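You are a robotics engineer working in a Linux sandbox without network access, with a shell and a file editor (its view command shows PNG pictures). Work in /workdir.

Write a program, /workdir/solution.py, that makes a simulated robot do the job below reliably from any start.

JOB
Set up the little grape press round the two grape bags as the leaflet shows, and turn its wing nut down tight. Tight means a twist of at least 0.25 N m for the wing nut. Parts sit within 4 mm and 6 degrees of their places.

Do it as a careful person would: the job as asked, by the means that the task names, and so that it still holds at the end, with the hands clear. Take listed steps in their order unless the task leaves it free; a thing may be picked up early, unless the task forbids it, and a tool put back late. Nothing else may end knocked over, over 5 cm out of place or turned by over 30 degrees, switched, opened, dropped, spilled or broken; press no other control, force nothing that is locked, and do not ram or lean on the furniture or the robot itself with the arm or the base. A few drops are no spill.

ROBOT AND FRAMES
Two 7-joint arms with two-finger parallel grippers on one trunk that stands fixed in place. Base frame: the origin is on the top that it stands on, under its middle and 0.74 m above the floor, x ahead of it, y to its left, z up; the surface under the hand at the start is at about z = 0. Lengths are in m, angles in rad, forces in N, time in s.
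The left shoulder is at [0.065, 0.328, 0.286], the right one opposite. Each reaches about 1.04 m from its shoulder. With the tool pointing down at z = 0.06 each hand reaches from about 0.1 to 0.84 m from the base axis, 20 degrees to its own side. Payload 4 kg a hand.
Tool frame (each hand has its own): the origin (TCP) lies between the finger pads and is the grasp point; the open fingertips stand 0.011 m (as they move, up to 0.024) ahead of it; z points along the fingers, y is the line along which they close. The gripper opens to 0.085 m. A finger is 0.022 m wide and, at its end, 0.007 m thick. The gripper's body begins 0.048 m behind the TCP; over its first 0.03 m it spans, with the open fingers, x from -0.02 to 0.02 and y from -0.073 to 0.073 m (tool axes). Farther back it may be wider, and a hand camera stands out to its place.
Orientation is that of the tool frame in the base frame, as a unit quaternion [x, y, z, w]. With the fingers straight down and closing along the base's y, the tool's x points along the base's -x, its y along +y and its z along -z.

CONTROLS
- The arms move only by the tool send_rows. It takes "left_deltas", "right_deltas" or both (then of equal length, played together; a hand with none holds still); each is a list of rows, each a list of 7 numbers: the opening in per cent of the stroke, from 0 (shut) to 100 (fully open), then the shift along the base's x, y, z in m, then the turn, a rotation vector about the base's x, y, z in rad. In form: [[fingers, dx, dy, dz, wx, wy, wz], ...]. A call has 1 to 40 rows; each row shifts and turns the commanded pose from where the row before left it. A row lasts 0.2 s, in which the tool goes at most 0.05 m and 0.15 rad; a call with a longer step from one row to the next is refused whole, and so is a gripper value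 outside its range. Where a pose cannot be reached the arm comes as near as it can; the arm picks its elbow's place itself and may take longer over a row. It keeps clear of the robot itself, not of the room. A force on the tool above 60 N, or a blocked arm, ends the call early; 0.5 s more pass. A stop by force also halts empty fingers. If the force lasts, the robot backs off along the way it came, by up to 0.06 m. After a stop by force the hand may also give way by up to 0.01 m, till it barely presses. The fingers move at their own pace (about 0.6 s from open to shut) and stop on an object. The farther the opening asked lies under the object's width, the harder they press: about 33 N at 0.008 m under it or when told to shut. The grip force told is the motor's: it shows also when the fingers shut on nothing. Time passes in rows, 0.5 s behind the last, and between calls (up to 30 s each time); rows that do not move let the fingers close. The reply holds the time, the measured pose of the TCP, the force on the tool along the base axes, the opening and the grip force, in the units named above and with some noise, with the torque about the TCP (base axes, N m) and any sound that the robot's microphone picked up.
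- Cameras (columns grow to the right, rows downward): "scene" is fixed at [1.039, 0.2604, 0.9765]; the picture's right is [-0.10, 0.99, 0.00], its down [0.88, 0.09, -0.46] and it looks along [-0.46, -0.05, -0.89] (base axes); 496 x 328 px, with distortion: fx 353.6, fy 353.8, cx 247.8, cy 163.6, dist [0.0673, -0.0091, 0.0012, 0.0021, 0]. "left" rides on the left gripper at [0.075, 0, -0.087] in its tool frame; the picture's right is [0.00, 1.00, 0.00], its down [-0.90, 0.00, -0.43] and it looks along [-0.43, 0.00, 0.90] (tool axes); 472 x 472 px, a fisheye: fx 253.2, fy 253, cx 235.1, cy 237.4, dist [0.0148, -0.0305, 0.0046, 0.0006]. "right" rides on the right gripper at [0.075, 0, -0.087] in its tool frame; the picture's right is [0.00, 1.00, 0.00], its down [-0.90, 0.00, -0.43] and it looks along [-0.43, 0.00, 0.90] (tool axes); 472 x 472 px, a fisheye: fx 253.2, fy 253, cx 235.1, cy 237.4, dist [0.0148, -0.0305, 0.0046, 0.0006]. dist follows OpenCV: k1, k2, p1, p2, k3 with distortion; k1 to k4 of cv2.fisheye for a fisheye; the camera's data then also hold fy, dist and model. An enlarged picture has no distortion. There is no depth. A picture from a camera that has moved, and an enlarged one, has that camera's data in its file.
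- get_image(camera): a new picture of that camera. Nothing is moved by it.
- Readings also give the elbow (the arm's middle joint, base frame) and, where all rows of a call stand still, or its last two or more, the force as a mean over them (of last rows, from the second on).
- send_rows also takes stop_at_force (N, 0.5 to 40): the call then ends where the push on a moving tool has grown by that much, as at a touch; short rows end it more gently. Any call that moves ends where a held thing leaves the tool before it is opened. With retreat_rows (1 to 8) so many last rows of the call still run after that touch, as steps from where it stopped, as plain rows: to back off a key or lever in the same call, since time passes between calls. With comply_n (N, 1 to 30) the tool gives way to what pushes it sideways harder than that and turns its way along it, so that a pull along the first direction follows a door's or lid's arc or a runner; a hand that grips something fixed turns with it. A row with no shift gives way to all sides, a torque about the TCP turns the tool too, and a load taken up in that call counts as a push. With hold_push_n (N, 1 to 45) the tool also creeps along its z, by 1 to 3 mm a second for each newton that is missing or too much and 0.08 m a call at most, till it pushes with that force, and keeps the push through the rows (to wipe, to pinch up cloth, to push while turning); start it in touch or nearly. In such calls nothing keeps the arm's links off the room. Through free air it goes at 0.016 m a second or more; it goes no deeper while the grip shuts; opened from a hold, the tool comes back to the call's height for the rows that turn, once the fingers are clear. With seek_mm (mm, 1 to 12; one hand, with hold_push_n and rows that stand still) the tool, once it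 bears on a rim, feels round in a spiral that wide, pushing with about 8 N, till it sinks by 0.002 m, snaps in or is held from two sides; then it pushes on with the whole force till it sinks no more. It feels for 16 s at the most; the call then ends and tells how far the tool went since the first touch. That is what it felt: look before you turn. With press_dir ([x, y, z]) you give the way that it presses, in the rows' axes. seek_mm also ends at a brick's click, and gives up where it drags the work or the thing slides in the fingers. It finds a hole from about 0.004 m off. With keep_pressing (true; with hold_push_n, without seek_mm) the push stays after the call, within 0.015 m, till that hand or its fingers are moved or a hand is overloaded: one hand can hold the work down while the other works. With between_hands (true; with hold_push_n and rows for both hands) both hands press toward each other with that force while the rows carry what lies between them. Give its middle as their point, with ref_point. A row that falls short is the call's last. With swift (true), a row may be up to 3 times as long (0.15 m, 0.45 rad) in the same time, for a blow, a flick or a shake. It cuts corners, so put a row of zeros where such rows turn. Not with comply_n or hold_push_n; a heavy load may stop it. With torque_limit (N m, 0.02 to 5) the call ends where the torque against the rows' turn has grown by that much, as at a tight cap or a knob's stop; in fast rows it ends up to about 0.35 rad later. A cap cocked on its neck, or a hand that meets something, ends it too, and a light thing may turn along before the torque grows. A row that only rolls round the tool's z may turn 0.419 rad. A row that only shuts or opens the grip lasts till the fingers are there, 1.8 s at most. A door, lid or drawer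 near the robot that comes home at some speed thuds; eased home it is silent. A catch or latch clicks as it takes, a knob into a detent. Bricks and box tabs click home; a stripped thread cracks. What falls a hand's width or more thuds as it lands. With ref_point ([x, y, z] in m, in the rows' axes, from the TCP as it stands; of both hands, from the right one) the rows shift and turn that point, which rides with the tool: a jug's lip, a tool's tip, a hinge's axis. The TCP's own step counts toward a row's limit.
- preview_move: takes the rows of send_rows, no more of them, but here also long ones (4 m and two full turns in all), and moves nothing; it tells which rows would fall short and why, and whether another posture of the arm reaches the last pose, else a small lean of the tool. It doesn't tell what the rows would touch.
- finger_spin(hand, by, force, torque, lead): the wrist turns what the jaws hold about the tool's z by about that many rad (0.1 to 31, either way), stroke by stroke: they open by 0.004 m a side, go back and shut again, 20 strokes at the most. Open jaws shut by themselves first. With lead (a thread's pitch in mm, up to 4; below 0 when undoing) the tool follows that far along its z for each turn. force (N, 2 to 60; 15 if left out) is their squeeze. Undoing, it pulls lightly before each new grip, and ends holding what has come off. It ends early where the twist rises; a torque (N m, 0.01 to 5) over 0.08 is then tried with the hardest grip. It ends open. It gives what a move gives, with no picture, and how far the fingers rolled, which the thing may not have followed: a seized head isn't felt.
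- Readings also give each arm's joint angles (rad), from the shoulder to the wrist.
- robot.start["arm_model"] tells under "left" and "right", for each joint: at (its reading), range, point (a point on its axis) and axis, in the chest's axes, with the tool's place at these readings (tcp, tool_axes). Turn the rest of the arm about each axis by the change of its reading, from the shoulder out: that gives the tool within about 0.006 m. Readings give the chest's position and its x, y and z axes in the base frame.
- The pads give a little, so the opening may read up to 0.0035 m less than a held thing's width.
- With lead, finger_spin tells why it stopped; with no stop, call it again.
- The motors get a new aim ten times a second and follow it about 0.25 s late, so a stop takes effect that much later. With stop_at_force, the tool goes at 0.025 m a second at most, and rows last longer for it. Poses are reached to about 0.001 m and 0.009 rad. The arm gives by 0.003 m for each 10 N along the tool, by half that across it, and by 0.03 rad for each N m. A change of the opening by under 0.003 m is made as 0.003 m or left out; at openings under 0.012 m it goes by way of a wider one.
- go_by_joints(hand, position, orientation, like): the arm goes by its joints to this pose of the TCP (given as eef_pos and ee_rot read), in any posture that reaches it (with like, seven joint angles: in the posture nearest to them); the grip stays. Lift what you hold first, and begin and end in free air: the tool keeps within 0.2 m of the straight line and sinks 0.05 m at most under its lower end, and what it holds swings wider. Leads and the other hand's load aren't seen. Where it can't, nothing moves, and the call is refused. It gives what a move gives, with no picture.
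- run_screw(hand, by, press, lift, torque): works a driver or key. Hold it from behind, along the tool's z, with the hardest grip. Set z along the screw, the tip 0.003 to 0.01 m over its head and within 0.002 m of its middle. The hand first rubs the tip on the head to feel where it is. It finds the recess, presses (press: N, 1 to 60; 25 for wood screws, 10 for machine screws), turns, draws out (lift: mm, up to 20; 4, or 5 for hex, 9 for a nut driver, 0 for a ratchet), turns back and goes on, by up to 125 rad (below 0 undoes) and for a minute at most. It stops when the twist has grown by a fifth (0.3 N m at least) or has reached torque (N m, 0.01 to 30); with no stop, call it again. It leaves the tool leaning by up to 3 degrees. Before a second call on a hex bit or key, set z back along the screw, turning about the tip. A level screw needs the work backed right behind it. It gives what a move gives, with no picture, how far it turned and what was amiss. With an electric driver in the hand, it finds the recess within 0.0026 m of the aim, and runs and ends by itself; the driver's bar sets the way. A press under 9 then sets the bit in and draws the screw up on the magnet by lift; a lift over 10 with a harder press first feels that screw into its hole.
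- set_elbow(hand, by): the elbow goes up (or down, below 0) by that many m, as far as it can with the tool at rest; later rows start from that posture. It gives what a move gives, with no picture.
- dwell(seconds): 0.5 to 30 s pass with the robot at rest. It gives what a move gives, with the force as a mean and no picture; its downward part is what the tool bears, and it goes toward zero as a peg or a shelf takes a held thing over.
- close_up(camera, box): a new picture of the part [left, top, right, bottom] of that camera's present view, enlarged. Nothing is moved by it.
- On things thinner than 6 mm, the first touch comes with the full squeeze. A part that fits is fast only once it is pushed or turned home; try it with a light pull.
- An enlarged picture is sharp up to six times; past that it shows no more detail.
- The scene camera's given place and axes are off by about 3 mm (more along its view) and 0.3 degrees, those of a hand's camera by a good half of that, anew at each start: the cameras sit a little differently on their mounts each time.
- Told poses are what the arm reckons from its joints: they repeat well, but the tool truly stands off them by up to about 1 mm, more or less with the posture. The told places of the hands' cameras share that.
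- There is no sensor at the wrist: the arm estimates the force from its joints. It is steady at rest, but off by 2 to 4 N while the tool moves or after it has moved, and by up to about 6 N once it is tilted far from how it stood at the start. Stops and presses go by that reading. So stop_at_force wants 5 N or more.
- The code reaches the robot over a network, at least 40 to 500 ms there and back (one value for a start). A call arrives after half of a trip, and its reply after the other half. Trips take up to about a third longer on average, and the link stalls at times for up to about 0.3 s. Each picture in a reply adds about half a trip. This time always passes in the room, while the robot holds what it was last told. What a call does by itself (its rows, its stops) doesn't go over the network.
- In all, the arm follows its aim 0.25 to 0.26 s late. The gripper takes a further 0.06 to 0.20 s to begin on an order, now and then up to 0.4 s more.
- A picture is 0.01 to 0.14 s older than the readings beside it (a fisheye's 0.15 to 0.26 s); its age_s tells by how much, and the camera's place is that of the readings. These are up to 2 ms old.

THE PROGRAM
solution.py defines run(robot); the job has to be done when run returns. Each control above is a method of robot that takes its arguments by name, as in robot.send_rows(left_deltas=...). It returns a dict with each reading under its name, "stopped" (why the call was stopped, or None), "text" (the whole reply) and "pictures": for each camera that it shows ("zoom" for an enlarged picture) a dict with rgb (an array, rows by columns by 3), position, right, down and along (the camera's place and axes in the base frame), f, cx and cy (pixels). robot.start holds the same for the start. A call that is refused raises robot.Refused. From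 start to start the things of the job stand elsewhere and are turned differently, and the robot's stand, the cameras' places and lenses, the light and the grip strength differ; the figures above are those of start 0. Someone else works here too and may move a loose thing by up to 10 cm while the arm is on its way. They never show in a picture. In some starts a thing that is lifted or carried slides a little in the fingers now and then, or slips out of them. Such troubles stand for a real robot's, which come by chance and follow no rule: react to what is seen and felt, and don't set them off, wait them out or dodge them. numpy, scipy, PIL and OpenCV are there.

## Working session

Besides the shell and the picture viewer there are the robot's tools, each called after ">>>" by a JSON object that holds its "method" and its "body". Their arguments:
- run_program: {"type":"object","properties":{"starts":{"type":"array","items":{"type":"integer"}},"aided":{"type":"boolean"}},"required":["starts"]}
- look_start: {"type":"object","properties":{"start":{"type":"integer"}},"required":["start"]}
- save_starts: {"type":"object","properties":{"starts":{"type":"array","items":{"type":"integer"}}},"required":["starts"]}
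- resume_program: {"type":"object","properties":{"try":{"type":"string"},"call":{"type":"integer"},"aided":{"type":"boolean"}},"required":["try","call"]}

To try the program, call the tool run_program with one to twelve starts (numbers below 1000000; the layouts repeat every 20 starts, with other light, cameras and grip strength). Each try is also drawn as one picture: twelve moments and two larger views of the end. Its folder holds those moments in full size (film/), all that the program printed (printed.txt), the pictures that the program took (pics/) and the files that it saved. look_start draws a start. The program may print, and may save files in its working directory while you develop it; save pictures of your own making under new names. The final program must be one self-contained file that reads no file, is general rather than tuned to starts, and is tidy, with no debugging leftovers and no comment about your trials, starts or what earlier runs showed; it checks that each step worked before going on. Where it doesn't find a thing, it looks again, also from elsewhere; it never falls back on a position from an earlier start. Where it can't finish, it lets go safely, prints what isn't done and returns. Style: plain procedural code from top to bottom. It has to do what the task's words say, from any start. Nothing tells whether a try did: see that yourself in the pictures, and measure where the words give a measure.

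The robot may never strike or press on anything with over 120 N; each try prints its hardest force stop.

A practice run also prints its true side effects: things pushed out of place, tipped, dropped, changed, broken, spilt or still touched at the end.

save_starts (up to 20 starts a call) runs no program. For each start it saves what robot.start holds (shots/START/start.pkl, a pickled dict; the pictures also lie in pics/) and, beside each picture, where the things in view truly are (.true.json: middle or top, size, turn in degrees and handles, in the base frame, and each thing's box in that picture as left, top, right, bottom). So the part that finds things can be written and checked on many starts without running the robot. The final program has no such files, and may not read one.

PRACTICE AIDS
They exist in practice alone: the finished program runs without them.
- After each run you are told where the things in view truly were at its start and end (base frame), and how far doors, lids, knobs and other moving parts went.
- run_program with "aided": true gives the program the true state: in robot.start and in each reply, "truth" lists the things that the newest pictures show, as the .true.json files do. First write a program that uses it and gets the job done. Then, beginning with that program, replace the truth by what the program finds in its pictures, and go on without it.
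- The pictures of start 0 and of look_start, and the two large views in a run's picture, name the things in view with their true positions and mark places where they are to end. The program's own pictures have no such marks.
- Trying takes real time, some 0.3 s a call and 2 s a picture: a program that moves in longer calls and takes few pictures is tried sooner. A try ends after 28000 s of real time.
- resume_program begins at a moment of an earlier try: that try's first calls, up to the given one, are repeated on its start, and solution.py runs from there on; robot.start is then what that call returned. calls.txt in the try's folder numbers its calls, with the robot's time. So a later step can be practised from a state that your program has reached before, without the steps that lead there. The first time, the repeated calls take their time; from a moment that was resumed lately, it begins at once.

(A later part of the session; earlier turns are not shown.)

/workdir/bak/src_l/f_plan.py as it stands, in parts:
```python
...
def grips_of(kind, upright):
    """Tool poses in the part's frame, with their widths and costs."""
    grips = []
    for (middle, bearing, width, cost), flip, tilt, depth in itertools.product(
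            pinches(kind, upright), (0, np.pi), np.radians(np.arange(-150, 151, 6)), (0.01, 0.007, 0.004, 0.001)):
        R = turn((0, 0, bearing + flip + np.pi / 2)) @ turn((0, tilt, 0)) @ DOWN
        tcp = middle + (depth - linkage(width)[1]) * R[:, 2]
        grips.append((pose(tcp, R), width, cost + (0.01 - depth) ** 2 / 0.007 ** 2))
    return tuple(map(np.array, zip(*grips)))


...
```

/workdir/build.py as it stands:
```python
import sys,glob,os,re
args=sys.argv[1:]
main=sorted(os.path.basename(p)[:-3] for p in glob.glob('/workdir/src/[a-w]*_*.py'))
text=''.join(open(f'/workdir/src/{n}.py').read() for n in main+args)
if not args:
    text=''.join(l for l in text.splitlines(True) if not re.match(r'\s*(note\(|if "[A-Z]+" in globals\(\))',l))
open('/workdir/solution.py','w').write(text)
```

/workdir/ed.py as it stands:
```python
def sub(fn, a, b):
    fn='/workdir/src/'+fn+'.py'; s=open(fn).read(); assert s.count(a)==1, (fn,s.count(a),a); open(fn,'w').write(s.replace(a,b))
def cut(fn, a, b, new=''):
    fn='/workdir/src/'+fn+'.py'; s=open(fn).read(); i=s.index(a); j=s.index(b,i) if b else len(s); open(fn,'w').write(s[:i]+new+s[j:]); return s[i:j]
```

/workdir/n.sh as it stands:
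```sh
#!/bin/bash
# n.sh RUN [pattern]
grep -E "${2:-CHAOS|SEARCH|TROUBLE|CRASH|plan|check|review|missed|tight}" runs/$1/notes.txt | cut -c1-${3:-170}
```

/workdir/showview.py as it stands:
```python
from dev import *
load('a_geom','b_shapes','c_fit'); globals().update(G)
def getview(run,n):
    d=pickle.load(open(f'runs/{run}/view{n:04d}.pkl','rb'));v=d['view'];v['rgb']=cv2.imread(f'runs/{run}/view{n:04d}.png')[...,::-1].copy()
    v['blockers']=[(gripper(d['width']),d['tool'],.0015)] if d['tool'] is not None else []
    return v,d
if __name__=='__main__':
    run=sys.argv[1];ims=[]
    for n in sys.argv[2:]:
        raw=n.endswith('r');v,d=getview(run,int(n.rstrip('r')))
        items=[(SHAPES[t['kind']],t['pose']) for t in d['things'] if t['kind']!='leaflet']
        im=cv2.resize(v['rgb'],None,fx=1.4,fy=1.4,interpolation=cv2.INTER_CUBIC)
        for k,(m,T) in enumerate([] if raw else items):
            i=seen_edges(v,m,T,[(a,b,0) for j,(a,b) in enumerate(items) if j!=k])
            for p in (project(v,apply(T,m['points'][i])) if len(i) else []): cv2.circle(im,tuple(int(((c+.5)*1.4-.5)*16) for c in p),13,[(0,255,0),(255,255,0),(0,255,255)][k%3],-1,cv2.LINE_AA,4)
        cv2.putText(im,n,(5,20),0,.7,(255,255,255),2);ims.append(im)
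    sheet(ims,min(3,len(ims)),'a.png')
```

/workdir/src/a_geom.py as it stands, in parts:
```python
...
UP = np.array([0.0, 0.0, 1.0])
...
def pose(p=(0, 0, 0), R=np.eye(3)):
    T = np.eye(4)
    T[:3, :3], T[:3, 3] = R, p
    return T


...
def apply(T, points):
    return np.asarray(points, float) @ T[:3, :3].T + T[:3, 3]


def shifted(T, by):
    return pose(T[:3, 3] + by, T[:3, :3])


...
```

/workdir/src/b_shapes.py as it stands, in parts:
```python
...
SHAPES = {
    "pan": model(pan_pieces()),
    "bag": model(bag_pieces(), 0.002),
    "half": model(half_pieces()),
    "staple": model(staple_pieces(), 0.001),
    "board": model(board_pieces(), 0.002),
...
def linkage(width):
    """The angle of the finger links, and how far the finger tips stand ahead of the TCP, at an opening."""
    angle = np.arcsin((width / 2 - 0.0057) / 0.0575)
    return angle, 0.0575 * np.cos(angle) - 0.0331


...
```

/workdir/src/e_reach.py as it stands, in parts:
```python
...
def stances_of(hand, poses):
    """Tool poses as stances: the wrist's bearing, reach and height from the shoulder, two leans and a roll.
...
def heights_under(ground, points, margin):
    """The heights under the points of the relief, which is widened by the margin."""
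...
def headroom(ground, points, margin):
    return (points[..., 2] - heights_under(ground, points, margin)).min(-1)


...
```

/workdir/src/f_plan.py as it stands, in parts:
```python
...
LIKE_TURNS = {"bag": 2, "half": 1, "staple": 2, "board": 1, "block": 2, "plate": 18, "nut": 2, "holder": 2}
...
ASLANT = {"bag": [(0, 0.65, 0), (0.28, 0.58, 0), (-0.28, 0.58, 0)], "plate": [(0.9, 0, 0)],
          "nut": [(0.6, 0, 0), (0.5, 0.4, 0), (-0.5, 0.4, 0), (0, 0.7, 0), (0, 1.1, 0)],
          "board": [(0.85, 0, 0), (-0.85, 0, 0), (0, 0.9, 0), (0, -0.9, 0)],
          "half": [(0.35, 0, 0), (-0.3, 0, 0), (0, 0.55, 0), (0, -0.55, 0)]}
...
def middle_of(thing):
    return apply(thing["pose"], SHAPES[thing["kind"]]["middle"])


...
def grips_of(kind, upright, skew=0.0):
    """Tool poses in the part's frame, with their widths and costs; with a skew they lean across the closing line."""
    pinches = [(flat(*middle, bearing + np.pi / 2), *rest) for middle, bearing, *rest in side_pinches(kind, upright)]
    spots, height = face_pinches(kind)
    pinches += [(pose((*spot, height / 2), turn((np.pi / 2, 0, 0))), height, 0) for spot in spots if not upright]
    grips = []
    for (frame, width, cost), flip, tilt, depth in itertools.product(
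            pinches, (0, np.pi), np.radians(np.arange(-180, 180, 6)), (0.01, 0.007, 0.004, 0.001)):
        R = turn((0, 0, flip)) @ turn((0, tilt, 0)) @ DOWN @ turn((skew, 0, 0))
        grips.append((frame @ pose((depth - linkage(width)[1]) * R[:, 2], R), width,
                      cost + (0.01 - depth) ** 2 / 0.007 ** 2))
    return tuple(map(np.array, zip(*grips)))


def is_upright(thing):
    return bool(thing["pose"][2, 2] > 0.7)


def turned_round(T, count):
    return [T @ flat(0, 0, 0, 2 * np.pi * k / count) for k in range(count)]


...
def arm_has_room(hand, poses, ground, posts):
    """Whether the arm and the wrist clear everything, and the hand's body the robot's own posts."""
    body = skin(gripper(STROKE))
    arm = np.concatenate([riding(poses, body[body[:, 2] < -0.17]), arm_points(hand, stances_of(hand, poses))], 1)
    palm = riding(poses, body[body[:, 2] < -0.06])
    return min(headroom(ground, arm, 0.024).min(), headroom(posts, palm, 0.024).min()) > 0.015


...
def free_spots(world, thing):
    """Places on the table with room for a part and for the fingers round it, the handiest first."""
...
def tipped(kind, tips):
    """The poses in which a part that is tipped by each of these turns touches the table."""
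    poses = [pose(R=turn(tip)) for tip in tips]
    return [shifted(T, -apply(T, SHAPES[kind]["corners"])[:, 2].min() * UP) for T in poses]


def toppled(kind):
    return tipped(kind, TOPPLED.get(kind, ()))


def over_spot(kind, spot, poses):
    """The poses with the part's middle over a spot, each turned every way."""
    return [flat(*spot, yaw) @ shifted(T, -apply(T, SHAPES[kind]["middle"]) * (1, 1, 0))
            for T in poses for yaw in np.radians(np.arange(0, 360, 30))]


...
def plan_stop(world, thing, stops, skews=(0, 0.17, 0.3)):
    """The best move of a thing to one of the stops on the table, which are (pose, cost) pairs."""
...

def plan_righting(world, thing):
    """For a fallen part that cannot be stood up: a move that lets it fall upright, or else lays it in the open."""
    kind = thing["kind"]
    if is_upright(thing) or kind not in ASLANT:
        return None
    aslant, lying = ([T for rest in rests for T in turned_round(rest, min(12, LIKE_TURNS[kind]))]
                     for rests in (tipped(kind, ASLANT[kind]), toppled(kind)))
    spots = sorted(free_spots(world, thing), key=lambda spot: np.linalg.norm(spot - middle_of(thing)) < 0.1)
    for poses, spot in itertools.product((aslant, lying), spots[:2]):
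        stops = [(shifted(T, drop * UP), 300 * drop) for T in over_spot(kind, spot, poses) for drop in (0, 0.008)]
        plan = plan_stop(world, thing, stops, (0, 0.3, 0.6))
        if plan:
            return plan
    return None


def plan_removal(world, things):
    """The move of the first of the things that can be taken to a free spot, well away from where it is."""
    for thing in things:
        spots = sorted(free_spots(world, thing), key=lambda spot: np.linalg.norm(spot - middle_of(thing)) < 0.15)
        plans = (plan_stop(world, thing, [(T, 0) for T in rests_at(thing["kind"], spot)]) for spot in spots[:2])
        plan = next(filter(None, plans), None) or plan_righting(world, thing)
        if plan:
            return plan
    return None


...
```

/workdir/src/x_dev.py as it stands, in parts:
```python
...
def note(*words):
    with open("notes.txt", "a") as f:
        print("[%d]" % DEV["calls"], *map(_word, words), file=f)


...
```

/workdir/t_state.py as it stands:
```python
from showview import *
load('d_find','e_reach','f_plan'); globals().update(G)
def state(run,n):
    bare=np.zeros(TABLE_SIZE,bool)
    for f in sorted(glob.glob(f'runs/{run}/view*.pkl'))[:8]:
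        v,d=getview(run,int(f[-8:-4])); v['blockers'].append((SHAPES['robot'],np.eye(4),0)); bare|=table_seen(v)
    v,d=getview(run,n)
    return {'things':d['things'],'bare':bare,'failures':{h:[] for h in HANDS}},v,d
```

```bash
cd /workdir && python - <<'EOF'
from ed import *
sub('f_plan','''    return min(headroom(ground, arm, 0.024).min(), headroom(posts, palm, 0.024).min()) > 0.015
''','''    at_a_post = heights_under(posts, palm, 0.024) > np.maximum(palm[..., 2] - 0.015, 0)
    return headroom(ground, arm, 0.024).min() > 0.015 and not at_a_post.any()
''')
sub('f_plan','''    """Tool poses in the part's frame, with their widths and costs; with a skew they lean across the closing line."""''',
'''    """Tool poses in the part's frame, with their widths and costs.

    With a skew they lean across the closing line; with a steep one they stand higher, and the lower finger lifts."""''')
sub('f_plan','''    grips = []
    for (frame''','''    grips, lift = [], 0.005 * np.sign(skew) * (abs(skew) > 0.5)
    for (frame''')
sub('f_plan','''        grips.append((frame @ pose((depth - linkage(width)[1]) * R[:, 2], R), width,''',
'''        grips.append((frame @ pose(R @ (0, lift, depth - linkage(width)[1]), R), width,''')
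sub('f_plan','''(0, 0.7, 0), (0, 1.1, 0)],''','''(0, 0.7, 0), (0, 1.1, 0), (2.2, 0, 0)],''')
cut('f_plan','def plan_righting','def plan_removal','''def plan_righting(world, thing):
    """For a fallen part that cannot be stood up: a move that lets it fall further over, or else lays it in the open."""
    kind = thing["kind"]
    if is_upright(thing) or kind not in ASLANT:
        return None
    tips = [tip for tip in ASLANT[kind] if np.cos(np.linalg.norm(tip)) > thing["pose"][2, 2] + 0.2]
    aslant, lying = ([T for rest in rests for T in turned_round(rest, min(12, LIKE_TURNS[kind]))]
                     for rests in (tipped(kind, tips), toppled(kind)))
    spots = sorted(free_spots(world, thing), key=lambda spot: np.linalg.norm(spot - middle_of(thing)) < 0.1)
    for poses, spot in itertools.product((aslant, lying), spots[:2]):
        stops = [(shifted(T, drop * UP), 300 * drop) for T in over_spot(kind, spot, poses) for drop in (0, 0.008)]
        plan = plan_stop(world, thing, stops, (0, 0.3, 0.6))
        if plan:
            return plan
    return None


''')
EOF
(time python t_right.py 037_start160 40 1 plate board) 2>&1 | grep -v '^$' > v/r1.txt &
(time python t_right.py 037_start160 40 2 nut bag) 2>&1 | grep -v '^$' > v/r2.txt; wait; cat v/r1.txt v/r2.txt
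```

```text
plate 0 [ 0.43 -0.06] 17s right cost 16.9 w 0.006 open 0.036 run 0.03 skew 0.60 leans [56, 38] tilt 52 drop 0.000
plate 0 [0.14 0.18] 13s left cost 16.9 w 0.006 open 0.036 run 0.03 skew 0.60 leans [56, 38] tilt 52 drop 0.000
plate 0 [0.15 0.25] 14s left cost 16.9 w 0.006 open 0.036 run 0.03 skew 0.60 leans [56, 38] tilt 52 drop 0.000
board 0 [0.63 0.39] 5s left cost 18.5 w 0.012 open 0.042 run 0.03 skew 0.60 leans [56, 42] tilt 49 drop 0.000
board 0 [0.24 0.25] 6s left cost 18.0 w 0.012 open 0.042 run 0.03 skew 0.60 leans [56, 42] tilt 52 drop 0.000
board 0 [0.61 0.4 ] 3s left cost 21.0 w 0.012 open 0.042 run 0.03 skew 0.60 leans [56, 44] tilt 52 drop 0.000
real	0m59.368s
user	0m58.585s
sys	0m0.261s
nut 0 [0.27 0.05] 1s left cost 2.6 w 0.028 open 0.048 run 0.00 skew 0.00 leans [0, 56] tilt 34 drop 0.000
nut 0 [ 0.23 -0.1 ] 1s left cost 2.6 w 0.028 open 0.048 run 0.00 skew 0.00 leans [0, 56] tilt 34 drop 0.000
nut 0 [0.42 0.4 ] 1s left cost 4.7 w 0.028 open 0.040 run 0.00 skew 0.00 leans [30, 54] tilt 37 drop 0.000
nut 1 [0.62 0.25] 1s left cost 5.3 w 0.034 open 0.046 run 0.00 skew 0.00 leans [0, 54] tilt 126 drop 0.008
nut 1 [0.38 0.4 ] 1s left cost 7.6 w 0.034 open 0.041 run 0.00 skew 0.00 leans [12, 55] tilt 126 drop 0.008
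nut 1 [ 0.18 -0.11] 1s left cost 4.9 w 0.034 open 0.054 run 0.00 skew 0.00 leans [0, 54] tilt 126 drop 0.008
bag 0 [ 0.18 -0.12] 1s left cost 2.8 w 0.050 open 0.070 run 0.00 skew 0.00 leans [36, 58] tilt 37 drop 0.000
bag 0 [0.12 0.04] 7s right cost 0.0 w 0.050 open 0.070 run 0.00 skew 0.00 leans [0, 0] tilt 90 drop 0.000
bag 0 [ 0.43 -0.13] 1s left cost 3.1 w 0.050 open 0.070 run 0.00 skew 0.00 leans [36, 58] tilt 37 drop 0.000
real	0m15.778s
user	0m15.845s
sys	0m0.156s
```

```bash
cd /workdir && cat > src/x_c3.py <<'EOF'


# dev only: tip parts over on purpose before they are used
FLIPS = {"bag": [(1.0, 0, 0)], "board": [(1.85, 0, 0), (-1.85, 0, 0), (0, 1.85, 0), (0, -1.85, 0)], "plate": [(1.85, 0, 0)], "nut": [(1.1, 0, 0)], "half": [(1.0, 0, 0), (-1.0, 0, 0)]}
_effort, _plan_step = effort, plan_step
LEAN = [None]
def effort(world, hand, poses, most_lean=1.05):
    return _effort(world, hand, poses, LEAN[0] or most_lean)

def plan_flip(world, kind):
    for thing in [t for t in world["things"] if t["kind"] == kind and "step" not in t]:
        poses = [T for r in tipped(kind, FLIPS[kind]) for T in turned_round(r, min(12, LIKE_TURNS[kind]))]
        for spot in free_spots(world, thing)[:2]:
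            LEAN[0] = 1.25
            plan = plan_stop(world, thing, [(shifted(T, d * UP), 300 * d) for T in over_spot(kind, spot, poses) for d in (0.002, 0.012, 0.025)], (0,))
            LEAN[0] = None
            if plan:
                return plan

def plan_step(world, kind, options):
    plan = kind in FLIPS and plan_flip(world, kind)
    note("CHAOS flip", kind, bool(plan))
    FLIPS.pop(kind, None)
    return plan or _plan_step(world, kind, options)
EOF
cat > t_flip.py <<'EOF'
from t_state import *
world,v,d=state('037_start160',40)
G['plan_step']=None; G['note']=print
exec(open('src/x_c3.py').read(),G); globals().update(G)
for kind in FLIPS:
    t0=time.time(); p=plan_flip(world,kind)
    if p:
        s=[stances_of(p['hand'],X)[0] for X in (p['thing']['pose']@p['take'],p['stop']@p['grip'])]
        print(kind,'%.0fs'%(time.time()-t0),p['cost'],'leans',[round(np.degrees(np.hypot(*x[3:5]))) for x in s],'drop %.3f'%apply(p['stop'],SHAPES[kind]['corners'])[:,2].min())
    else: print(kind,None)
EOF
python t_flip.py
```

```text
bag 1s 4.253061224485043 leans [0, 57] drop 0.002
board None
plate 2s 6.45854195417515 leans [36, 71] drop 0.002
nut 1s 6.019999999994569 leans [0, 63] drop 0.012
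half 0s 3.070254615890166 leans [6, 57] drop 0.002
```

```bash
cd /workdir && python - <<'EOF'
s=open('src/x_c3.py').read()
s=s.replace('''        for spot in free_spots(world, thing)[:2]:
            LEAN[0] = 1.25''','''        for lean, spot in itertools.product((1.25, 1.5), free_spots(world, thing)[:2]):
            LEAN[0] = lean''')
open('src/x_c3.py','w').write(s)
EOF
python t_flip.py; python build.py x_dev x_c3
```

```text
bag 1s 4.253061224485043 leans [0, 57] drop 0.002
board 2s 7.62131214377618 leans [30, 76] drop 0.002
plate 2s 6.45854195417515 leans [36, 71] drop 0.002
nut 1s 6.019999999994569 leans [0, 63] drop 0.012
half 0s 3.070254615890166 leans [6, 57] drop 0.002
```

>>> {"method": "run_program", "body": {"starts": [166,157,163], "aided": true}}

```text
start 166: the program ran to its end; ended at 1754 s after 648 calls; force stops 0; side effects: none; picture: runs/039_start166/film.png
truly, at the start (base frame, m): press pan middle [0.363, 0.289, 0.105], turned 178.0 degrees; basket half middle [0.266, 0.048, 0.05], turned -83.0 degrees; staple middle [0.58, 0.258, 0.033], turned 180.0 degrees; grape bag middle [0.419, 0.087, 0.025], turned -122.0 degrees; press board middle [0.461, -0.05, 0.015], turned 97.0 degrees; press block middle [0.533, 0.174, 0.011], turned -50.0 degrees; press block middle [0.574, -0.002, 0.011], turned -125.0 degrees; basket half middle [0.318, 0.658, 0.05], turned -90.0 degrees; staple middle [0.58, 0.342, 0.033], turned 180.0 degrees; grape bag middle [0.418, 0.519, 0.025], turned -123.0 degrees; press board middle [0.489, 0.655, 0.015], turned -91.0 degrees; press block middle [0.582, 0.481, 0.011], turned 52.0 degrees; press block middle [0.618, 0.633, 0.011], turned -96.0 degrees; thrust plate middle [0.198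, -0.138, 0.013], turned -83.0 degrees; wing nut middle [0.393, 0.817, 0.017], turned 128.0 degrees
truly, at the end (base frame, m): press pan middle [0.363, 0.289, 0.105], turned 178.0 degrees; basket half middle [0.365, 0.316, 0.09], turned -3.0 degrees; staple middle [0.278, 0.281, 0.128], turned 178.0 degrees; press board middle [0.364, 0.308, 0.105], turned -3.0 degrees; press block middle [0.365, 0.305, 0.153], turned -3.0 degrees; press block middle [0.391, 0.275, 0.131], turned -92.0 degrees; basket half middle [0.361, 0.238, 0.09], turned 177.0 degrees; staple middle [0.447, 0.273, 0.128], turned 177.0 degrees; press board middle [0.362, 0.245, 0.105], turned 177.0 degrees; press block middle [0.335, 0.28, 0.131], turned -94.0 degrees; press block middle [0.36, 0.248, 0.153], turned -4.0 degrees; thrust plate middle [0.364, 0.277, 0.177], turned -46.0 degrees; wing nut middle [0.363, 0.277, 0.207], turned 124.0 degrees; leaflet middle [0.073, 0.629, 0.133], turned 92.0 degrees; back board middle [0.3, -0.895, 0.07], turned 90.0 degrees
The press is set up and its wing nut is tight.

start 157: the program ran to its end; ended at 9422 s after 2505 calls; force stops 0; side effects: grape bag0 on the floor; picture: runs/039_start157/film.png
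truly, at the start (base frame, m): press pan middle [0.393, 0.305, 0.105], turned 88.0 degrees; basket half middle [0.228, 0.054, 0.05], turned -5.0 degrees; staple middle [0.58, 0.258, 0.033], turned -180.0 degrees; grape bag middle [0.412, 0.052, 0.025], turned -24.0 degrees; press board middle [0.462, -0.135, 0.015], turned 80.0 degrees; press block middle [0.571, 0.053, 0.011], turned 10.0 degrees; press block middle [0.579, -0.012, 0.011], turned -150.0 degrees; basket half middle [0.259, 0.569, 0.05], turned 84.0 degrees; staple middle [0.58, 0.342, 0.033], turned -180.0 degrees; grape bag middle [0.603, 0.619, 0.025], turned -81.0 degrees; press board middle [0.443, 0.686, 0.015], turned 161.0 degrees; press block middle [0.49, 0.542, 0.011], turned -146.0 degrees; press block middle [0.375, 0.59, 0.011], turned -160.0 degrees; thrust plate middle [0.236, -0.082, 0.013], turned 98.0 degrees; wing nut middle [0.271, 0.75, 0.017], turned 113.0 degrees; leaflet middle [0.071, 0.618, 0.133], turned 89.0 degrees
truly, at the end (base frame, m): press pan middle [0.393, 0.305, 0.105], turned 88.0 degrees; basket half middle [0.228, 0.054, 0.05], turned -5.0 degrees; staple middle [0.58, 0.258, 0.033], turned -180.0 degrees; press board middle [0.462, -0.135, 0.015], turned 80.0 degrees; press block middle [0.571, 0.053, 0.011], turned 10.0 degrees; press block middle [0.579, -0.012, 0.011], turned -150.0 degrees; basket half middle [0.259, 0.569, 0.05], turned 84.0 degrees; staple middle [0.58, 0.342, 0.033], turned -180.0 degrees; grape bag middle [0.412, 0.305, 0.065], turned 88.0 degrees; press board middle [0.443, 0.686, 0.015], turned 161.0 degrees; press block middle [0.49, 0.542, 0.011], turned -146.0 degrees; press block middle [0.375, 0.59, 0.011], turned -160.0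 degrees; thrust plate middle [0.236, -0.082, 0.013], turned 98.0 degrees; wing nut middle [0.271, 0.75, 0.017], turned 113.0 degrees; leaflet middle [0.071, 0.618, 0.133], turned 89.0 degrees; back board middle [0.3, -0.895, 0.07], turned 90.0 degrees
Trouble: stopped in row 13 (left hand): the held thing left the tool; the commanded pose is now the measured one
Trouble: it found no way there; nothing moved
Trouble: it found no way there; nothing moved
Trouble: it found no way there; nothing moved
Trouble: it found no way there; nothing moved
Trouble: stopped in row 7 (left hand): the held thing left the tool; the commanded pose is now the measured one
Trouble: stopped in row 7 (left hand): the held thing left the tool; the commanded pose is now the measured one
Trouble: it found no way there; nothing moved
Trouble: it found no way there; nothing moved
Trouble: it found no way there; nothing moved
Trouble: it found no way there; nothing moved
Trouble: it found no way there; nothing moved
Trouble: it found no way there; nothing moved
Trouble: it found no way there; nothing moved
Trouble: the left hand fell short of its goal
Trouble: no bag is found
Trouble: no bag is found
Trouble: no bag is found
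Trouble: no bag is found
Trouble: no bag is found
Trouble: no bag is found
Trouble: no bag is found
Trouble: no bag is found
Trouble: no bag is found
Not done: bag (1), half (2), staple (2), board (2), block (2), block (2), plate (1), nut (1).

start 163: the program ran to its end; ended at 783 s after 286 calls; force stops 0; side effects: none; picture: runs/039_start163/film.png
truly, at the start (base frame, m): press pan middle [0.377, 0.201, 0.105], turned -134.0 degrees; basket half middle [0.134, 0.116, 0.05], turned -128.0 degrees; staple middle [0.522, -0.016, 0.033], turned 135.0 degrees; grape bag middle [0.27, 0.045, 0.025], turned -85.0 degrees; press board middle [0.312, -0.145, 0.015], turned 128.0 degrees; press block middle [0.358, -0.048, 0.011], turned 165.0 degrees; press block middle [0.219, -0.3, 0.011], turned -103.0 degrees; basket half middle [0.49, 0.38, 0.05], turned 138.0 degrees; staple middle [0.581, 0.044, 0.033], turned 135.0 degrees; grape bag middle [0.614, 0.247, 0.025], turned -154.0 degrees; press board middle [0.7, 0.349, 0.015], turned 116.0 degrees; press block middle [0.622, 0.466, 0.011], turned -129.0 degrees; press block middle [0.83, 0.415, 0.011], turned -38.0 degrees; thrust plate middle [0.142, -0.206, 0.013], turned 1.0 degrees; wing nut middle [0.689, 0.595, 0.017], turned -58.0 degrees; leaflet middle [0.353, 0.575, 0.133], turned 48.0 degrees
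truly, at the end (base frame, m): press pan middle [0.377, 0.201, 0.105], turned -134.0 degrees; basket half middle [0.358, 0.22, 0.09], turned 47.0 degrees; staple middle [0.329, 0.131, 0.128], turned -133.0 degrees; grape bag middle [0.364, 0.214, 0.065], turned 46.0 degrees; press board middle [0.183, 0.384, 0.016], turned 49.0 degrees; press block middle [0.358, -0.048, 0.011], turned 165.0 degrees; press block middle [0.219, -0.3, 0.011], turned -103.0 degrees; basket half middle [0.415, 0.166, 0.09], turned -133.0 degrees; staple middle [0.445, 0.255, 0.128], turned -134.0 degrees; press board middle [0.409, 0.17, 0.105], turned -134.0 degrees; press block middle [0.622, 0.466, 0.011], turned -129.0 degrees; press block middle [0.83, 0.415, 0.011], turned -38.0 degrees; thrust plate middle [0.142, -0.206, 0.013], turned 1.0 degrees; wing nut middle [0.689, 0.595, 0.017], turned -58.0 degrees; leaflet middle [0.353, 0.575, 0.133], turned 48.0 degrees
Trouble: no free way for the right hand
Trouble: stopped in row 29 (right hand): the held thing left the tool; the commanded pose is now the measured one
Trouble: no free way for the left hand
Trouble: no free way for the left hand
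Trouble: no free way for the left hand
Trouble: no free way for the left hand
Trouble: no free way for the left hand
Trouble: no free way for the left hand
Trouble: no free way for the left hand
Trouble: no free way for the left hand
Trouble: no free way for the left hand
Trouble: no free way for the left hand
Not done: the hands are not clear.
Not done: board (1), block (2), block (2), plate (1), nut (1).
```

```bash
cd /workdir && ./n.sh 039_start166 "CHAOS|SEARCH|TROUBLE|CRASH|plan|review|missed|tight|set down|grip|turn" 210 | head -120
```

```text
[37] CHAOS flip bag True
[37] plan bag left 4.3 [0.419, 0.086, 0.0] 0.062 [-0.598, 0.434, 0.074, 0.0, 0.0, -1.531] True
[45] CHAOS flip bag False
[45] plan bag right 1.8 [0.503, 0.071, 0.0] 0.062 [0.678, 0.51, 0.061, 0.0, -0.209, 0.376] False
[54] grip 0.038 32.4 [0.0, 0.007]
[66] CHAOS flip bag False
[66] plan bag left 3.1 [0.416, 0.521, 0.0] 0.062 [0.583, 0.488, 0.064, 0.0, 0.209, 0.408] False
[76] grip 0.039 32.5 [0.001, 0.002]
[88] CHAOS flip half True
[88] plan half left 3.0 [0.227, 0.044, 0.0] 0.03 [-0.806, 0.326, 0.128, 0.0, -0.105, -0.498] True
[95] grip 0.01 33.1 [0.001, 0.004]
[101] set down [-0.189, -0.028, -0.089] None
[113] SEARCH half 0.85 [0.505, -0.244, 0.035] 90 [([0.506, -0.245, 0.036], 35.0, 90), ([0.318, 0.658, 0.05], -90.0, 0)]
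[113] CHAOS flip half False
[113] plan half left 1.0 [0.278, 0.658, 0.0] 0.03 [1.017, 0.516, 0.117, 0.0, 0.314, 0.716] False
[122] grip 0.011 33.0 [0.001, 0.005]
[136] CHAOS flip half False
[136] plan half left 6.5 [0.539, -0.282, 0.075] 0.028 [-1.019, 0.575, 0.071, 0.029, -0.523, 0.041] True
[143] grip 0.01 33.2 [0.0, 0.007]
[149] set down [-0.718, -0.467, -0.1] None
[152] CHAOS flip half False
[152] plan half left 1.0 [0.346, 0.652, 0.0] 0.04 [1.044, 0.511, 0.117, 0.0, 0.314, 0.157] False
[159] grip 0.011 32.8 [0.001, 0.007]
[171] CHAOS flip staple False
[171] plan staple left 0.7 [0.575, 0.338, 0.004] 0.054 [0.016, 0.515, 0.094, 0.0, 0.0, 0.038] False
[173] CHAOS flip staple False
[173] plan staple left 0.7 [0.58, 0.342, 0.004] 0.054 [0.023, 0.52, 0.094, 0.0, 0.0, -0.025] False
[180] grip 0.034 32.5 [0.001, 0.009]
[192] CHAOS flip staple False
[192] plan staple left 0.9 [0.58, 0.26, 0.004] 0.054 [-0.128, 0.559, 0.092, 0.0, 0.105, 0.103] False
[199] grip 0.034 32.5 [0.001, 0.008]
[211] CHAOS flip board True
[211] plan board left 8.3 [0.492, -0.045, 0.0] 0.04 [-0.909, 0.689, 0.023, 0.0, 0.524, -0.54] True
[218] grip 0.02 33.1 [0.0, 0.009]
[225] set down [-0.264, 0.314, 0.261] None
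[236] SEARCH board 0.83 [0.392, 0.653, 0.015] 178 [([0.393, 0.653, 0.015], -156.0, 180), ([0.489, 0.655, 0.015], -91.0, 0)]
[236] CHAOS flip board False
[236] plan board left 5.6 [0.456, 0.656, 0.0] 0.032 [0.731, 0.571, 0.063, 0.0, 0.105, 0.841] False
[243] grip 0.02 32.6 [0.001, 0.009]
[256] CHAOS flip board False
[256] plan board left 17.4 [0.405, 0.624, 0.031] 0.042 [0.139, 0.453, -0.061, 0.935, 0.001, 0.389] True
[263] grip 0.015 32.8 [0.003, 0.01]
[270] set down [0.099, -0.061, -0.073] None
[281] SEARCH board 0.93 [0.507, -0.217, 0.015] 1 [([0.508, -0.216, 0.015], 161.0, 0), ([0.362, 0.245, 0.105], 177.0, 0)]
[281] CHAOS flip board False
[281] plan board right 3.4 [0.518, -0.186, 0.0] 0.04 [0.166, 0.536, 0.061, 0.0, 0.209, -0.5] False
[288] grip 0.02 32.7 [0.0, 0.005]
[301] CHAOS flip block False
[301] plan block left 3.5 [0.582, 0.482, 0.0] 0.042 [0.368, 0.616, 0.051, 0.0, 0.209, 0.549] False
[310] grip 0.022 32.6 [0.001, 0.009]
[323] CHAOS flip block False
[323] plan block right 4.3 [0.574, -0.001, 0.0] 0.042 [0.535, 0.562, 0.053, 0.0, -0.105, 0.418] False
[331] grip 0.022 32.6 [0.001, 0.005]
[343] CHAOS flip block False
[343] plan block left 1.5 [0.617, 0.635, 0.0] 0.042 [0.421, 0.606, 0.05, 0.0, 0.105, -2.068] False
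[352] grip 0.022 33.1 [0.001, 0.005]
[364] CHAOS flip block False
[364] plan block left 1.5 [0.533, 0.174, 0.0] 0.042 [-0.375, 0.547, 0.05, 0.0, 0.105, -0.515] False
[371] grip 0.022 33.2 [0.001, 0.011]
[383] CHAOS flip plate True
[383] plan plate right 6.6 [0.197, -0.137, 0.0] 0.056 [0.884, 0.431, -0.002, 0.0, 0.628, -0.086] True
[392] grip 0.035 32.9 [0.001, 0.006]
[399] set down [0.459, -0.621, -0.623] None
[410] SEARCH plate 0.79 [0.251, 0.109, 0.014] 179 [([0.252, 0.109, 0.013], 133.0, 180)]
[410] CHAOS flip plate False
[410] plan plate left 16.3 [0.251, 0.109, 0.026] 0.036 [-1.285, 0.542, -0.07, -0.958, -0.006, -1.991] True
[420] grip 0.012 32.7 [0.002, 0.02]
[428] set down [0.424, 0.152, 0.548] None
[438] SEARCH plate 0.69 [0.359, 0.673, 0.015] 6 [([0.358, 0.674, 0.013], -136.0, 0)]
[438] CHAOS flip plate False
[438] plan plate left 0.2 [0.361, 0.673, 0.004] 0.056 [0.922, 0.444, 0.058, 0.025, 0.096, 2.139] False
[441] CHAOS flip plate False
[441] plan plate left 0.2 [0.358, 0.673, -0.001] 0.056 [0.869, 0.453, 0.055, 0.009, 0.016, 2.187] False
[448] grip 0.035 32.9 [0.001, 0.008]
[461] CHAOS flip nut True
[461] plan nut left 6.0 [0.392, 0.818, 0.0] 0.054 [0.973, 0.59, 0.053, 0.0, 0.0, -1.883] True
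[469] grip 0.034 32.8 [0.001, 0.007]
[476] set down [0.181, 0.322, 0.853] None
[490] SEARCH nut 0.78 [0.219, 0.164, 0.017] 88 [([0.219, 0.164, 0.017], 14.0, 90)]
[490] CHAOS flip nut False
[490] plan nut left 4.4 [0.222, 0.148, 0.017] 0.048 [-0.59, 0.288, 0.06, -0.033, -0.243, -2.32] True
[500] grip 0.028 32.7 [0.001, 0.008]
[506] set down [0.091, -0.49, -0.154] None
[517] SEARCH nut 0.83 [0.346, 0.681, 0.017] 0 [([0.346, 0.681, 0.017], -153.0, 0)]
[517] CHAOS flip nut False
[517] plan nut left 0.0 [0.346, 0.681, 0.0] 0.054 [0.887, 0.453, 0.053, 0.0, 0.0, -0.419] False
[524] grip 0.034 33.3 [0.001, 0.004]
[533] turn False -1.803 200.2 0.14 0.11 [-44.0, 73.0] None
[541] turn False -3.134 199.9 0.11 0.12 [-44.0, -106.0] None
[549] turn False -3.123 199.0 0.05 0.11 [-44.0, 76.0] None
[557] turn False -3.116 197.9 0.16 0.11 [-44.0, -103.0] None
[565] turn False -3.238 197.1 -0.07 0.11 [-44.0, 72.0] None
[573] turn False -3.128 196.2 0.06 0.11 [-44.0, -107.0] None
[581] turn False -3.12 195.3 0.24 0.11 [-44.0, 74.0] None
[589] turn False -3.118 194.7 -0.06 0.11 [-44.0, -104.0] None
[597] turn False -3.121 193.6 0.2 0.11 [-44.0, 77.0] None
[605] turn False -3.116 192.3 0.02 0.11 [-44.0, -102.0] None
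[613] turn False -3.242 191.2 -0.04 0.11 [-44.0, 72.0] None
[621] turn False -3.118 190.7 0.14 0.08 [-44.0, -106.0] None
[629] turn False -2.339 189.0 -0.21 0.11 [-45.0, 135.0] stopped in row 35 (left hand): the torque grew by the amount asked; th
[630] turn True -0.033 189.0 0.42 0.11 [-45.0, 134.0] None
[631] turn True -0.048 189.0 0.51 0.11 [-45.0, 131.0] None
[632] turn True -0.05 189.0 0.47 0.11 [-46.0, 130.0] None
[633] turn True -0.048 188.9 0.52 0.11 [-46.0, 129.0] None
[634] turn True -0.054 188.9 0.43 0.11 [-46.0, 129.0] None
[635] turn True -0.051 188.9 0.38 0.11 [-46.0, 129.0] None
[636] turn True -0.05 188.9 0.24 0.11 [-46.0, 129.0] None
[637] turn True -0.046 188.9 0.21 0.11 [-46.0, 128.0] None
[638] turn True -0.052 188.9 0.24 0.11 [-46.0, 128.0] None
[639] turn True -0.055 189.0 0.29 0.11 [-46.0, 128.0] None
[640] turn True -0.04 189.0 0.55 0.11 [-46.0, 128.0] None
[641] turn True -0.046 189.0 0.75 0.11 [-46.0, 127.0] None
[642] turn True -0.05 188.9 0.76 0.11 [-46.0, 124.0] None
[642] tight
```

```bash
cd /workdir && ./n.sh 039_start157 "CHAOS|SEARCH|TROUBLE|CRASH|plan|review|missed|tight|set down|grip|load|SOUND" 230 | head -50; echo; ./n.sh 039_start163 "CHAOS|SEARCH|TROUBLE|CRASH|plan|review|missed|tight|set down|SOUND" 230 | tail -32
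```

```text
[37] CHAOS flip bag True
[37] plan bag right 4.3 [0.41, 0.051, 0.0] 0.062 [0.828, 0.518, 0.074, 0.0, 0.0, -1.256] True
[46] grip 0.04 40.4 [0.001, 0.005]
[48] load bag 1.0 0 1 [-0.16, 1.088] [-0.319, 0.581, -0.051] [-0.099, 0.937, 0.005] w 0.04
[52] load bag 0.83 0 1 [-0.244, 3.163] [0.397, -1.538, 0.272] [-0.056, 0.337, 0.084] w 0.04
[53] set down [0.371, 0.219, 0.01] None
[65] SEARCH bag 0.93 [0.498, 0.134, 0.019] 85 [([0.499, 0.134, 0.02], 149.0, 96), ([0.603, 0.619, 0.025], -81.0, 0)]
[65] CHAOS flip bag False
[65] plan bag left 1.8 [0.603, 0.62, 0.0] 0.062 [0.342, 0.593, 0.061, 0.0, -0.209, 1.398] False
[71] CHAOS flip bag False
[71] plan bag left 1.8 [0.605, 0.53, 0.0] 0.062 [0.193, 0.566, 0.061, 0.0, -0.209, 1.493] False
[78] grip 0.039 40.6 [0.0, 0.005]
[80] load bag 1.0 0 1 [-0.234, 1.733] [-0.082, -0.324, 0.071] [-0.171, -2.239, 0.022] w 0.039
[85] load bag 1.0 0 1 [0.113, 0.582] [-0.043, -0.4, 0.141] [-0.185, 1.149, 0.034] w 0.039
[92] CHAOS flip bag False
[92] plan bag left 2.8 [0.486, 0.112, 0.019] 0.08 [-0.49, 0.673, -0.0, 0.093, 0.598, -0.024] True
[99] grip 0.05 41.1 [0.001, 0.005]
[101] load bag 1.0 0 1 [-0.535, 0.307] [-0.46, 0.688, -0.317] [-0.354, 0.005, -0.459] w 0.05
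[105] load bag 1.0 0 1 [0.004, 1.626] [-0.081, -0.21, 0.032] [-0.17, 0.863, -0.149] w 0.05
[106] set down [0.245, -0.195, -0.633] None
[120] SEARCH bag 0.93 [0.495, -0.331, 0.019] 85 [([0.496, -0.331, 0.02], 15.0, 96), ([0.412, 0.305, 0.065], 88.0, 0)]
[120] CHAOS flip bag False
[120] plan bag right 3.0 [0.488, -0.307, 0.019] 0.08 [0.117, 0.626, -0.015, -0.099, 0.671, 0.115] True
[127] grip 0.05 40.8 [0.0, 0.005]
[129] load bag 1.0 0 1 [-0.885, -0.368] [-0.7, 0.151, -0.569] [0.416, -0.006, 0.24] w 0.05
[133] load bag 1.0 0 1 [3.22, 0.664] [2.052, -1.217, 2.721] [-0.025, -2.62, -0.067] w 0.05
[134] set down [0.271, 0.127, -0.178] None
[147] SEARCH bag 0.95 [0.489, 0.175, 0.02] 85 [([0.49, 0.175, 0.02], 157.0, 96), ([0.412, 0.305, 0.065], 88.0, 0)]
[147] CHAOS flip bag False
[147] plan bag left 2.7 [0.48, 0.152, 0.02] 0.08 [-0.399, 0.626, 0.007, 0.095, 0.556, 0.029] True
[154] grip 0.05 40.9 [0.001, 0.004]
[156] load bag 0.98 0 1 [-1.001, 0.671] [-0.821, 0.668, -0.487] [0.781, -0.339, 0.003] w 0.05
[160] load bag 1.0 0 1 [4.48, 5.736] [0.623, 0.364, 6.824] [-1.12, -0.154, -0.105] w 0.05
[161] set down [0.265, -0.107, -0.41] None
[175] SEARCH bag 0.92 [0.496, -0.332, 0.02] 84 [([0.498, -0.332, 0.02], 19.0, 96), ([0.412, 0.305, 0.065], 88.0, 0)]
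[175] CHAOS flip bag False
[175] plan bag right 3.0 [0.488, -0.309, 0.019] 0.08 [0.142, 0.623, -0.015, -0.114, 0.672, 0.155] True
[182] grip 0.05 40.6 [0.0, 0.006]
[184] load bag 1.0 0 1 [-0.772, 0.275] [-0.636, 0.217, -0.412] [0.134, 0.501, 0.236] w 0.05
[188] load bag 0.98 0 1 [-0.276, -1.288] [-0.231, -0.979, -0.265] [-0.182, -0.656, -0.304] w 0.05
[189] set down [-0.029, -0.311, -0.959] None
[201] SEARCH bag 0.94 [0.482, 0.18, 0.02] 84 [([0.483, 0.181, 0.02], 164.0, 96), ([0.412, 0.305, 0.065], 88.0, 0)]
[201] CHAOS flip bag False
[201] plan bag left 2.7 [0.476, 0.156, 0.02] 0.08 [-0.364, 0.644, 0.01, 0.104, 0.552, 0.112] True
[208] grip 0.05 40.7 [0.0, 0.008]
[210] load bag 1.0 0 1 [-0.428, 0.501] [-0.384, 0.178, -0.267] [0.057, -0.144, -0.414] w 0.05
[212] TROUBLE stopped in row 13 (left hand): the held thing left the tool; the commanded pose is now the measured one  [0.483, -0.289, 0.102]
[216] TROUBLE it found no way there; nothing moved CRASH Traceback (most recent call last):
[229] SEARCH bag 0.93 [0.529, -0.347, 0.019] 85 [([0.531, -0.347, 0.02], 23.0, 96), ([0.412, 0.305, 0.065], 88.0, 0)]
[229] CHAOS flip bag False

[117] set down [-0.005, 0.403, -0.206] None
[120] CHAOS flip half False
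[120] plan half left 1.0 [0.102, 0.14, 0.0] 0.04 [-1.4, 0.317, 0.117, 0.0, 0.314, -0.68] False
[142] CHAOS flip half False
[142] plan half left 1.0 [0.519, 0.411, 0.0] 0.04 [0.21, 0.343, 0.117, 0.0, -0.314, -0.744] False
[168] CHAOS flip staple False
[168] plan staple left 0.7 [0.512, -0.004, 0.004] 0.054 [-0.637, 0.562, 0.094, 0.0, 0.0, -0.13] False
[170] CHAOS flip staple False
[170] plan staple left 0.7 [0.523, -0.016, 0.004] 0.054 [-0.642, 0.578, 0.094, 0.0, 0.0, -0.172] False
[189] CHAOS flip staple False
[189] plan staple left 0.7 [0.581, 0.046, 0.004] 0.054 [-0.499, 0.593, 0.094, 0.0, 0.0, -0.417] False
[191] CHAOS flip staple False
[191] plan staple left 0.7 [0.582, 0.043, 0.004] 0.054 [-0.502, 0.596, 0.094, 0.0, 0.0, -0.295] False
[210] CHAOS flip board True
[210] plan board right 7.1 [0.335, -0.125, 0.0] 0.04 [1.131, 0.352, 0.023, 0.0, 0.524, 1.1] True
[222] TROUBLE stopped in row 29 (right hand): the held thing left the tool; the commanded pose is now the measured one  [0.26, 0.358, 0.189]
[233] SEARCH board 0.79 [0.126, 0.376, 0.013] 177 [([0.125, 0.376, 0.015], 125.0, 180), ([0.7, 0.349, 0.015], 116.0, 0)]
[242] SEARCH board 0.81 [0.124, 0.375, 0.016] 177 [([0.125, 0.376, 0.015], 125.0, 180), ([0.7, 0.349, 0.015], 116.0, 0)]
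[242] CHAOS flip board False
[242] plan board left 4.3 [0.73, 0.364, 0.0] 0.04 [0.159, 0.614, 0.058, 0.0, -0.209, -1.272] False
[265] CHAOS flip board False
[265] plan board left 17.2 [0.098, 0.357, 0.032] 0.042 [-0.909, 0.312, -0.063, -0.941, -0.042, -1.84] True
[276] TROUBLE no free way for the left hand  [0.146, 0.308, 0.079]
[277] TROUBLE no free way for the left hand  [0.146, 0.308, 0.079]
[278] TROUBLE no free way for the left hand  [0.146, 0.308, 0.079]
[279] TROUBLE no free way for the left hand  [0.146, 0.308, 0.079]
[280] TROUBLE no free way for the left hand  [0.146, 0.308, 0.079]
[281] TROUBLE no free way for the left hand  [0.146, 0.308, 0.079]
[282] TROUBLE no free way for the left hand  [0.146, 0.308, 0.079]
[286] TROUBLE no free way for the left hand  [0.146, 0.308, 0.117]
[286] TROUBLE no free way for the left hand  [0.146, 0.308, 0.117]
[286] TROUBLE no free way for the left hand  [0.146, 0.308, 0.117]
```

```bash
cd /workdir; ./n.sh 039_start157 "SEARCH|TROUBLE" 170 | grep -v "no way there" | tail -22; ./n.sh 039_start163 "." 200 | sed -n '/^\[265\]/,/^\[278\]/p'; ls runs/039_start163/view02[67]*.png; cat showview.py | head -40
```

```text
[1868] SEARCH bag 0.88 [0.486, 0.196, 0.02] 84 [([0.486, 0.196, 0.02], 167.0, 96), ([0.412, 0.305, 0.065], 88.0, 0)]
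[1895] SEARCH bag 0.93 [0.495, -0.34, 0.02] 86 [([0.497, -0.339, 0.021], 18.0, 85), ([0.412, 0.305, 0.065], 88.0, 0)]
[1920] SEARCH bag 0.95 [0.55, 0.135, 0.02] 84 [([0.55, 0.136, 0.02], -67.0, 96), ([0.412, 0.305, 0.065], 88.0, 0)]
[1944] SEARCH bag 0.93 [0.523, -0.339, 0.02] 85 [([0.525, -0.338, 0.02], -18.0, 96), ([0.412, 0.305, 0.065], 88.0, 0)]
[1970] SEARCH bag 0.95 [0.532, 0.158, 0.019] 84 [([0.533, 0.158, 0.02], 158.0, 96), ([0.412, 0.305, 0.065], 88.0, 0)]
[1997] SEARCH bag 0.92 [0.496, -0.338, 0.019] 83 [([0.498, -0.337, 0.02], 19.0, 96), ([0.412, 0.305, 0.065], 88.0, 0)]
[2024] SEARCH bag 0.94 [0.477, 0.173, 0.02] 84 [([0.478, 0.173, 0.02], -173.0, 96), ([0.412, 0.305, 0.065], 88.0, 0)]
[2051] SEARCH bag 0.94 [0.49, -0.326, 0.02] 85 [([0.492, -0.325, 0.02], 12.0, 96), ([0.412, 0.305, 0.065], 88.0, 0)]
[2077] SEARCH bag 0.95 [0.485, 0.172, 0.02] 85 [([0.485, 0.172, 0.02], 157.0, 96), ([0.412, 0.305, 0.065], 88.0, 0)]
[2104] SEARCH bag 0.92 [0.495, -0.331, 0.02] 83 [([0.496, -0.331, 0.02], 15.0, 96), ([0.412, 0.305, 0.065], 88.0, 0)]
[2130] SEARCH bag 0.92 [0.484, 0.184, 0.02] 84 [([0.484, 0.184, 0.02], 160.0, 96), ([0.412, 0.305, 0.065], 88.0, 0)]
[2158] SEARCH bag 0.92 [0.494, -0.329, 0.019] 84 [([0.496, -0.329, 0.02], 13.0, 96), ([0.412, 0.305, 0.065], 88.0, 0)]
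[2184] SEARCH bag 0.39 [0.42, 0.281, 0.097] 22 [([0.951, -0.486, -0.72], -28.0, 96), ([0.412, 0.305, 0.065], 88.0, 0)]
[2184] TROUBLE no bag is found  [0.504, 0.144, 0.277]
[2220] TROUBLE no bag is found  [0.212, 0.721, 0.396]
[2255] TROUBLE no bag is found  [0.211, 0.721, 0.396]
[2290] TROUBLE no bag is found  [0.212, 0.722, 0.396]
[2325] TROUBLE no bag is found  [0.212, 0.721, 0.396]
[2360] TROUBLE no bag is found  [0.212, 0.721, 0.396]
[2397] TROUBLE no bag is found  [0.212, 0.721, 0.397]
[2432] TROUBLE no bag is found  [0.213, 0.721, 0.396]
[2467] TROUBLE no bag is found  [0.211, 0.721, 0.396]
[265] press 0.8 0 [-0.285, 0.319, 0.0] 0.0 -0.091
[265] check board 0.86 0 [0.219, 0.168, 0.227] [-0.615, -0.166, 0.429]
[265] CHAOS flip board False
[265] plan board left 17.2 [0.098, 0.357, 0.032] 0.042 [-0.909, 0.312, -0.063, -0.941, -0.042, -1.84] True
[267] joints left [0.386, 0.083, -0.525, -0.015, 0.159, 0.082, -0.318]
[268] posture [0.11, 0.009, -0.145, -0.003, 0.046, 0.013, -0.087]
[269] locate board 0.93 138 1 1.886
[271] locate board 0.98 121 1 1.128
[274] grip 0.018 36.8 [0.002, 0.015]
[276] load board 0.51 0 30 [2.425, -1.412] [3.658, 0.321, -0.941] [-0.054, -2.822, -0.142] w 0.013
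[276] TROUBLE no free way for the left hand  [0.146, 0.308, 0.079]
[277] TROUBLE no free way for the left hand  [0.146, 0.308, 0.079]
[278] TROUBLE no free way for the left hand  [0.146, 0.308, 0.079]
runs/039_start163/view0265.png
runs/039_start163/view0269.png
runs/039_start163/view0271.png
runs/039_start163/view0276.png
from dev import *
load('a_geom','b_shapes','c_fit'); globals().update(G)
def getview(run,n):
    d=pickle.load(open(f'runs/{run}/view{n:04d}.pkl','rb'));v=d['view'];v['rgb']=cv2.imread(f'runs/{run}/view{n:04d}.png')[...,::-1].copy()
    v['blockers']=[(gripper(d['width']),d['tool'],.0015)] if d['tool'] is not None else []
    return v,d
if __name__=='__main__':
    run=sys.argv[1];ims=[]
    for n in sys.argv[2:]:
        raw=n.endswith('r');v,d=getview(run,int(n.rstrip('r')))
        items=[(SHAPES[t['kind']],t['pose']) for t in d['things'] if t['kind']!='leaflet']
        im=cv2.resize(v['rgb'],None,fx=1.4,fy=1.4,interpolation=cv2.INTER_CUBIC)
        for k,(m,T) in enumerate([] if raw else items):
            i=seen_edges(v,m,T,[(a,b,0) for j,(a,b) in enumerate(items) if j!=k])
            for p in (project(v,apply(T,m['points'][i])) if len(i) else []): cv2.circle(im,tuple(int(((c+.5)*1.4-.5)*16) for c in p),13,[(0,255,0),(255,255,0),(0,255,255)][k%3],-1,cv2.LINE_AA,4)
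        cv2.putText(im,n,(5,20),0,.7,(255,255,255),2);ims.append(im)
    sheet(ims,min(3,len(ims)),'a.png')
```

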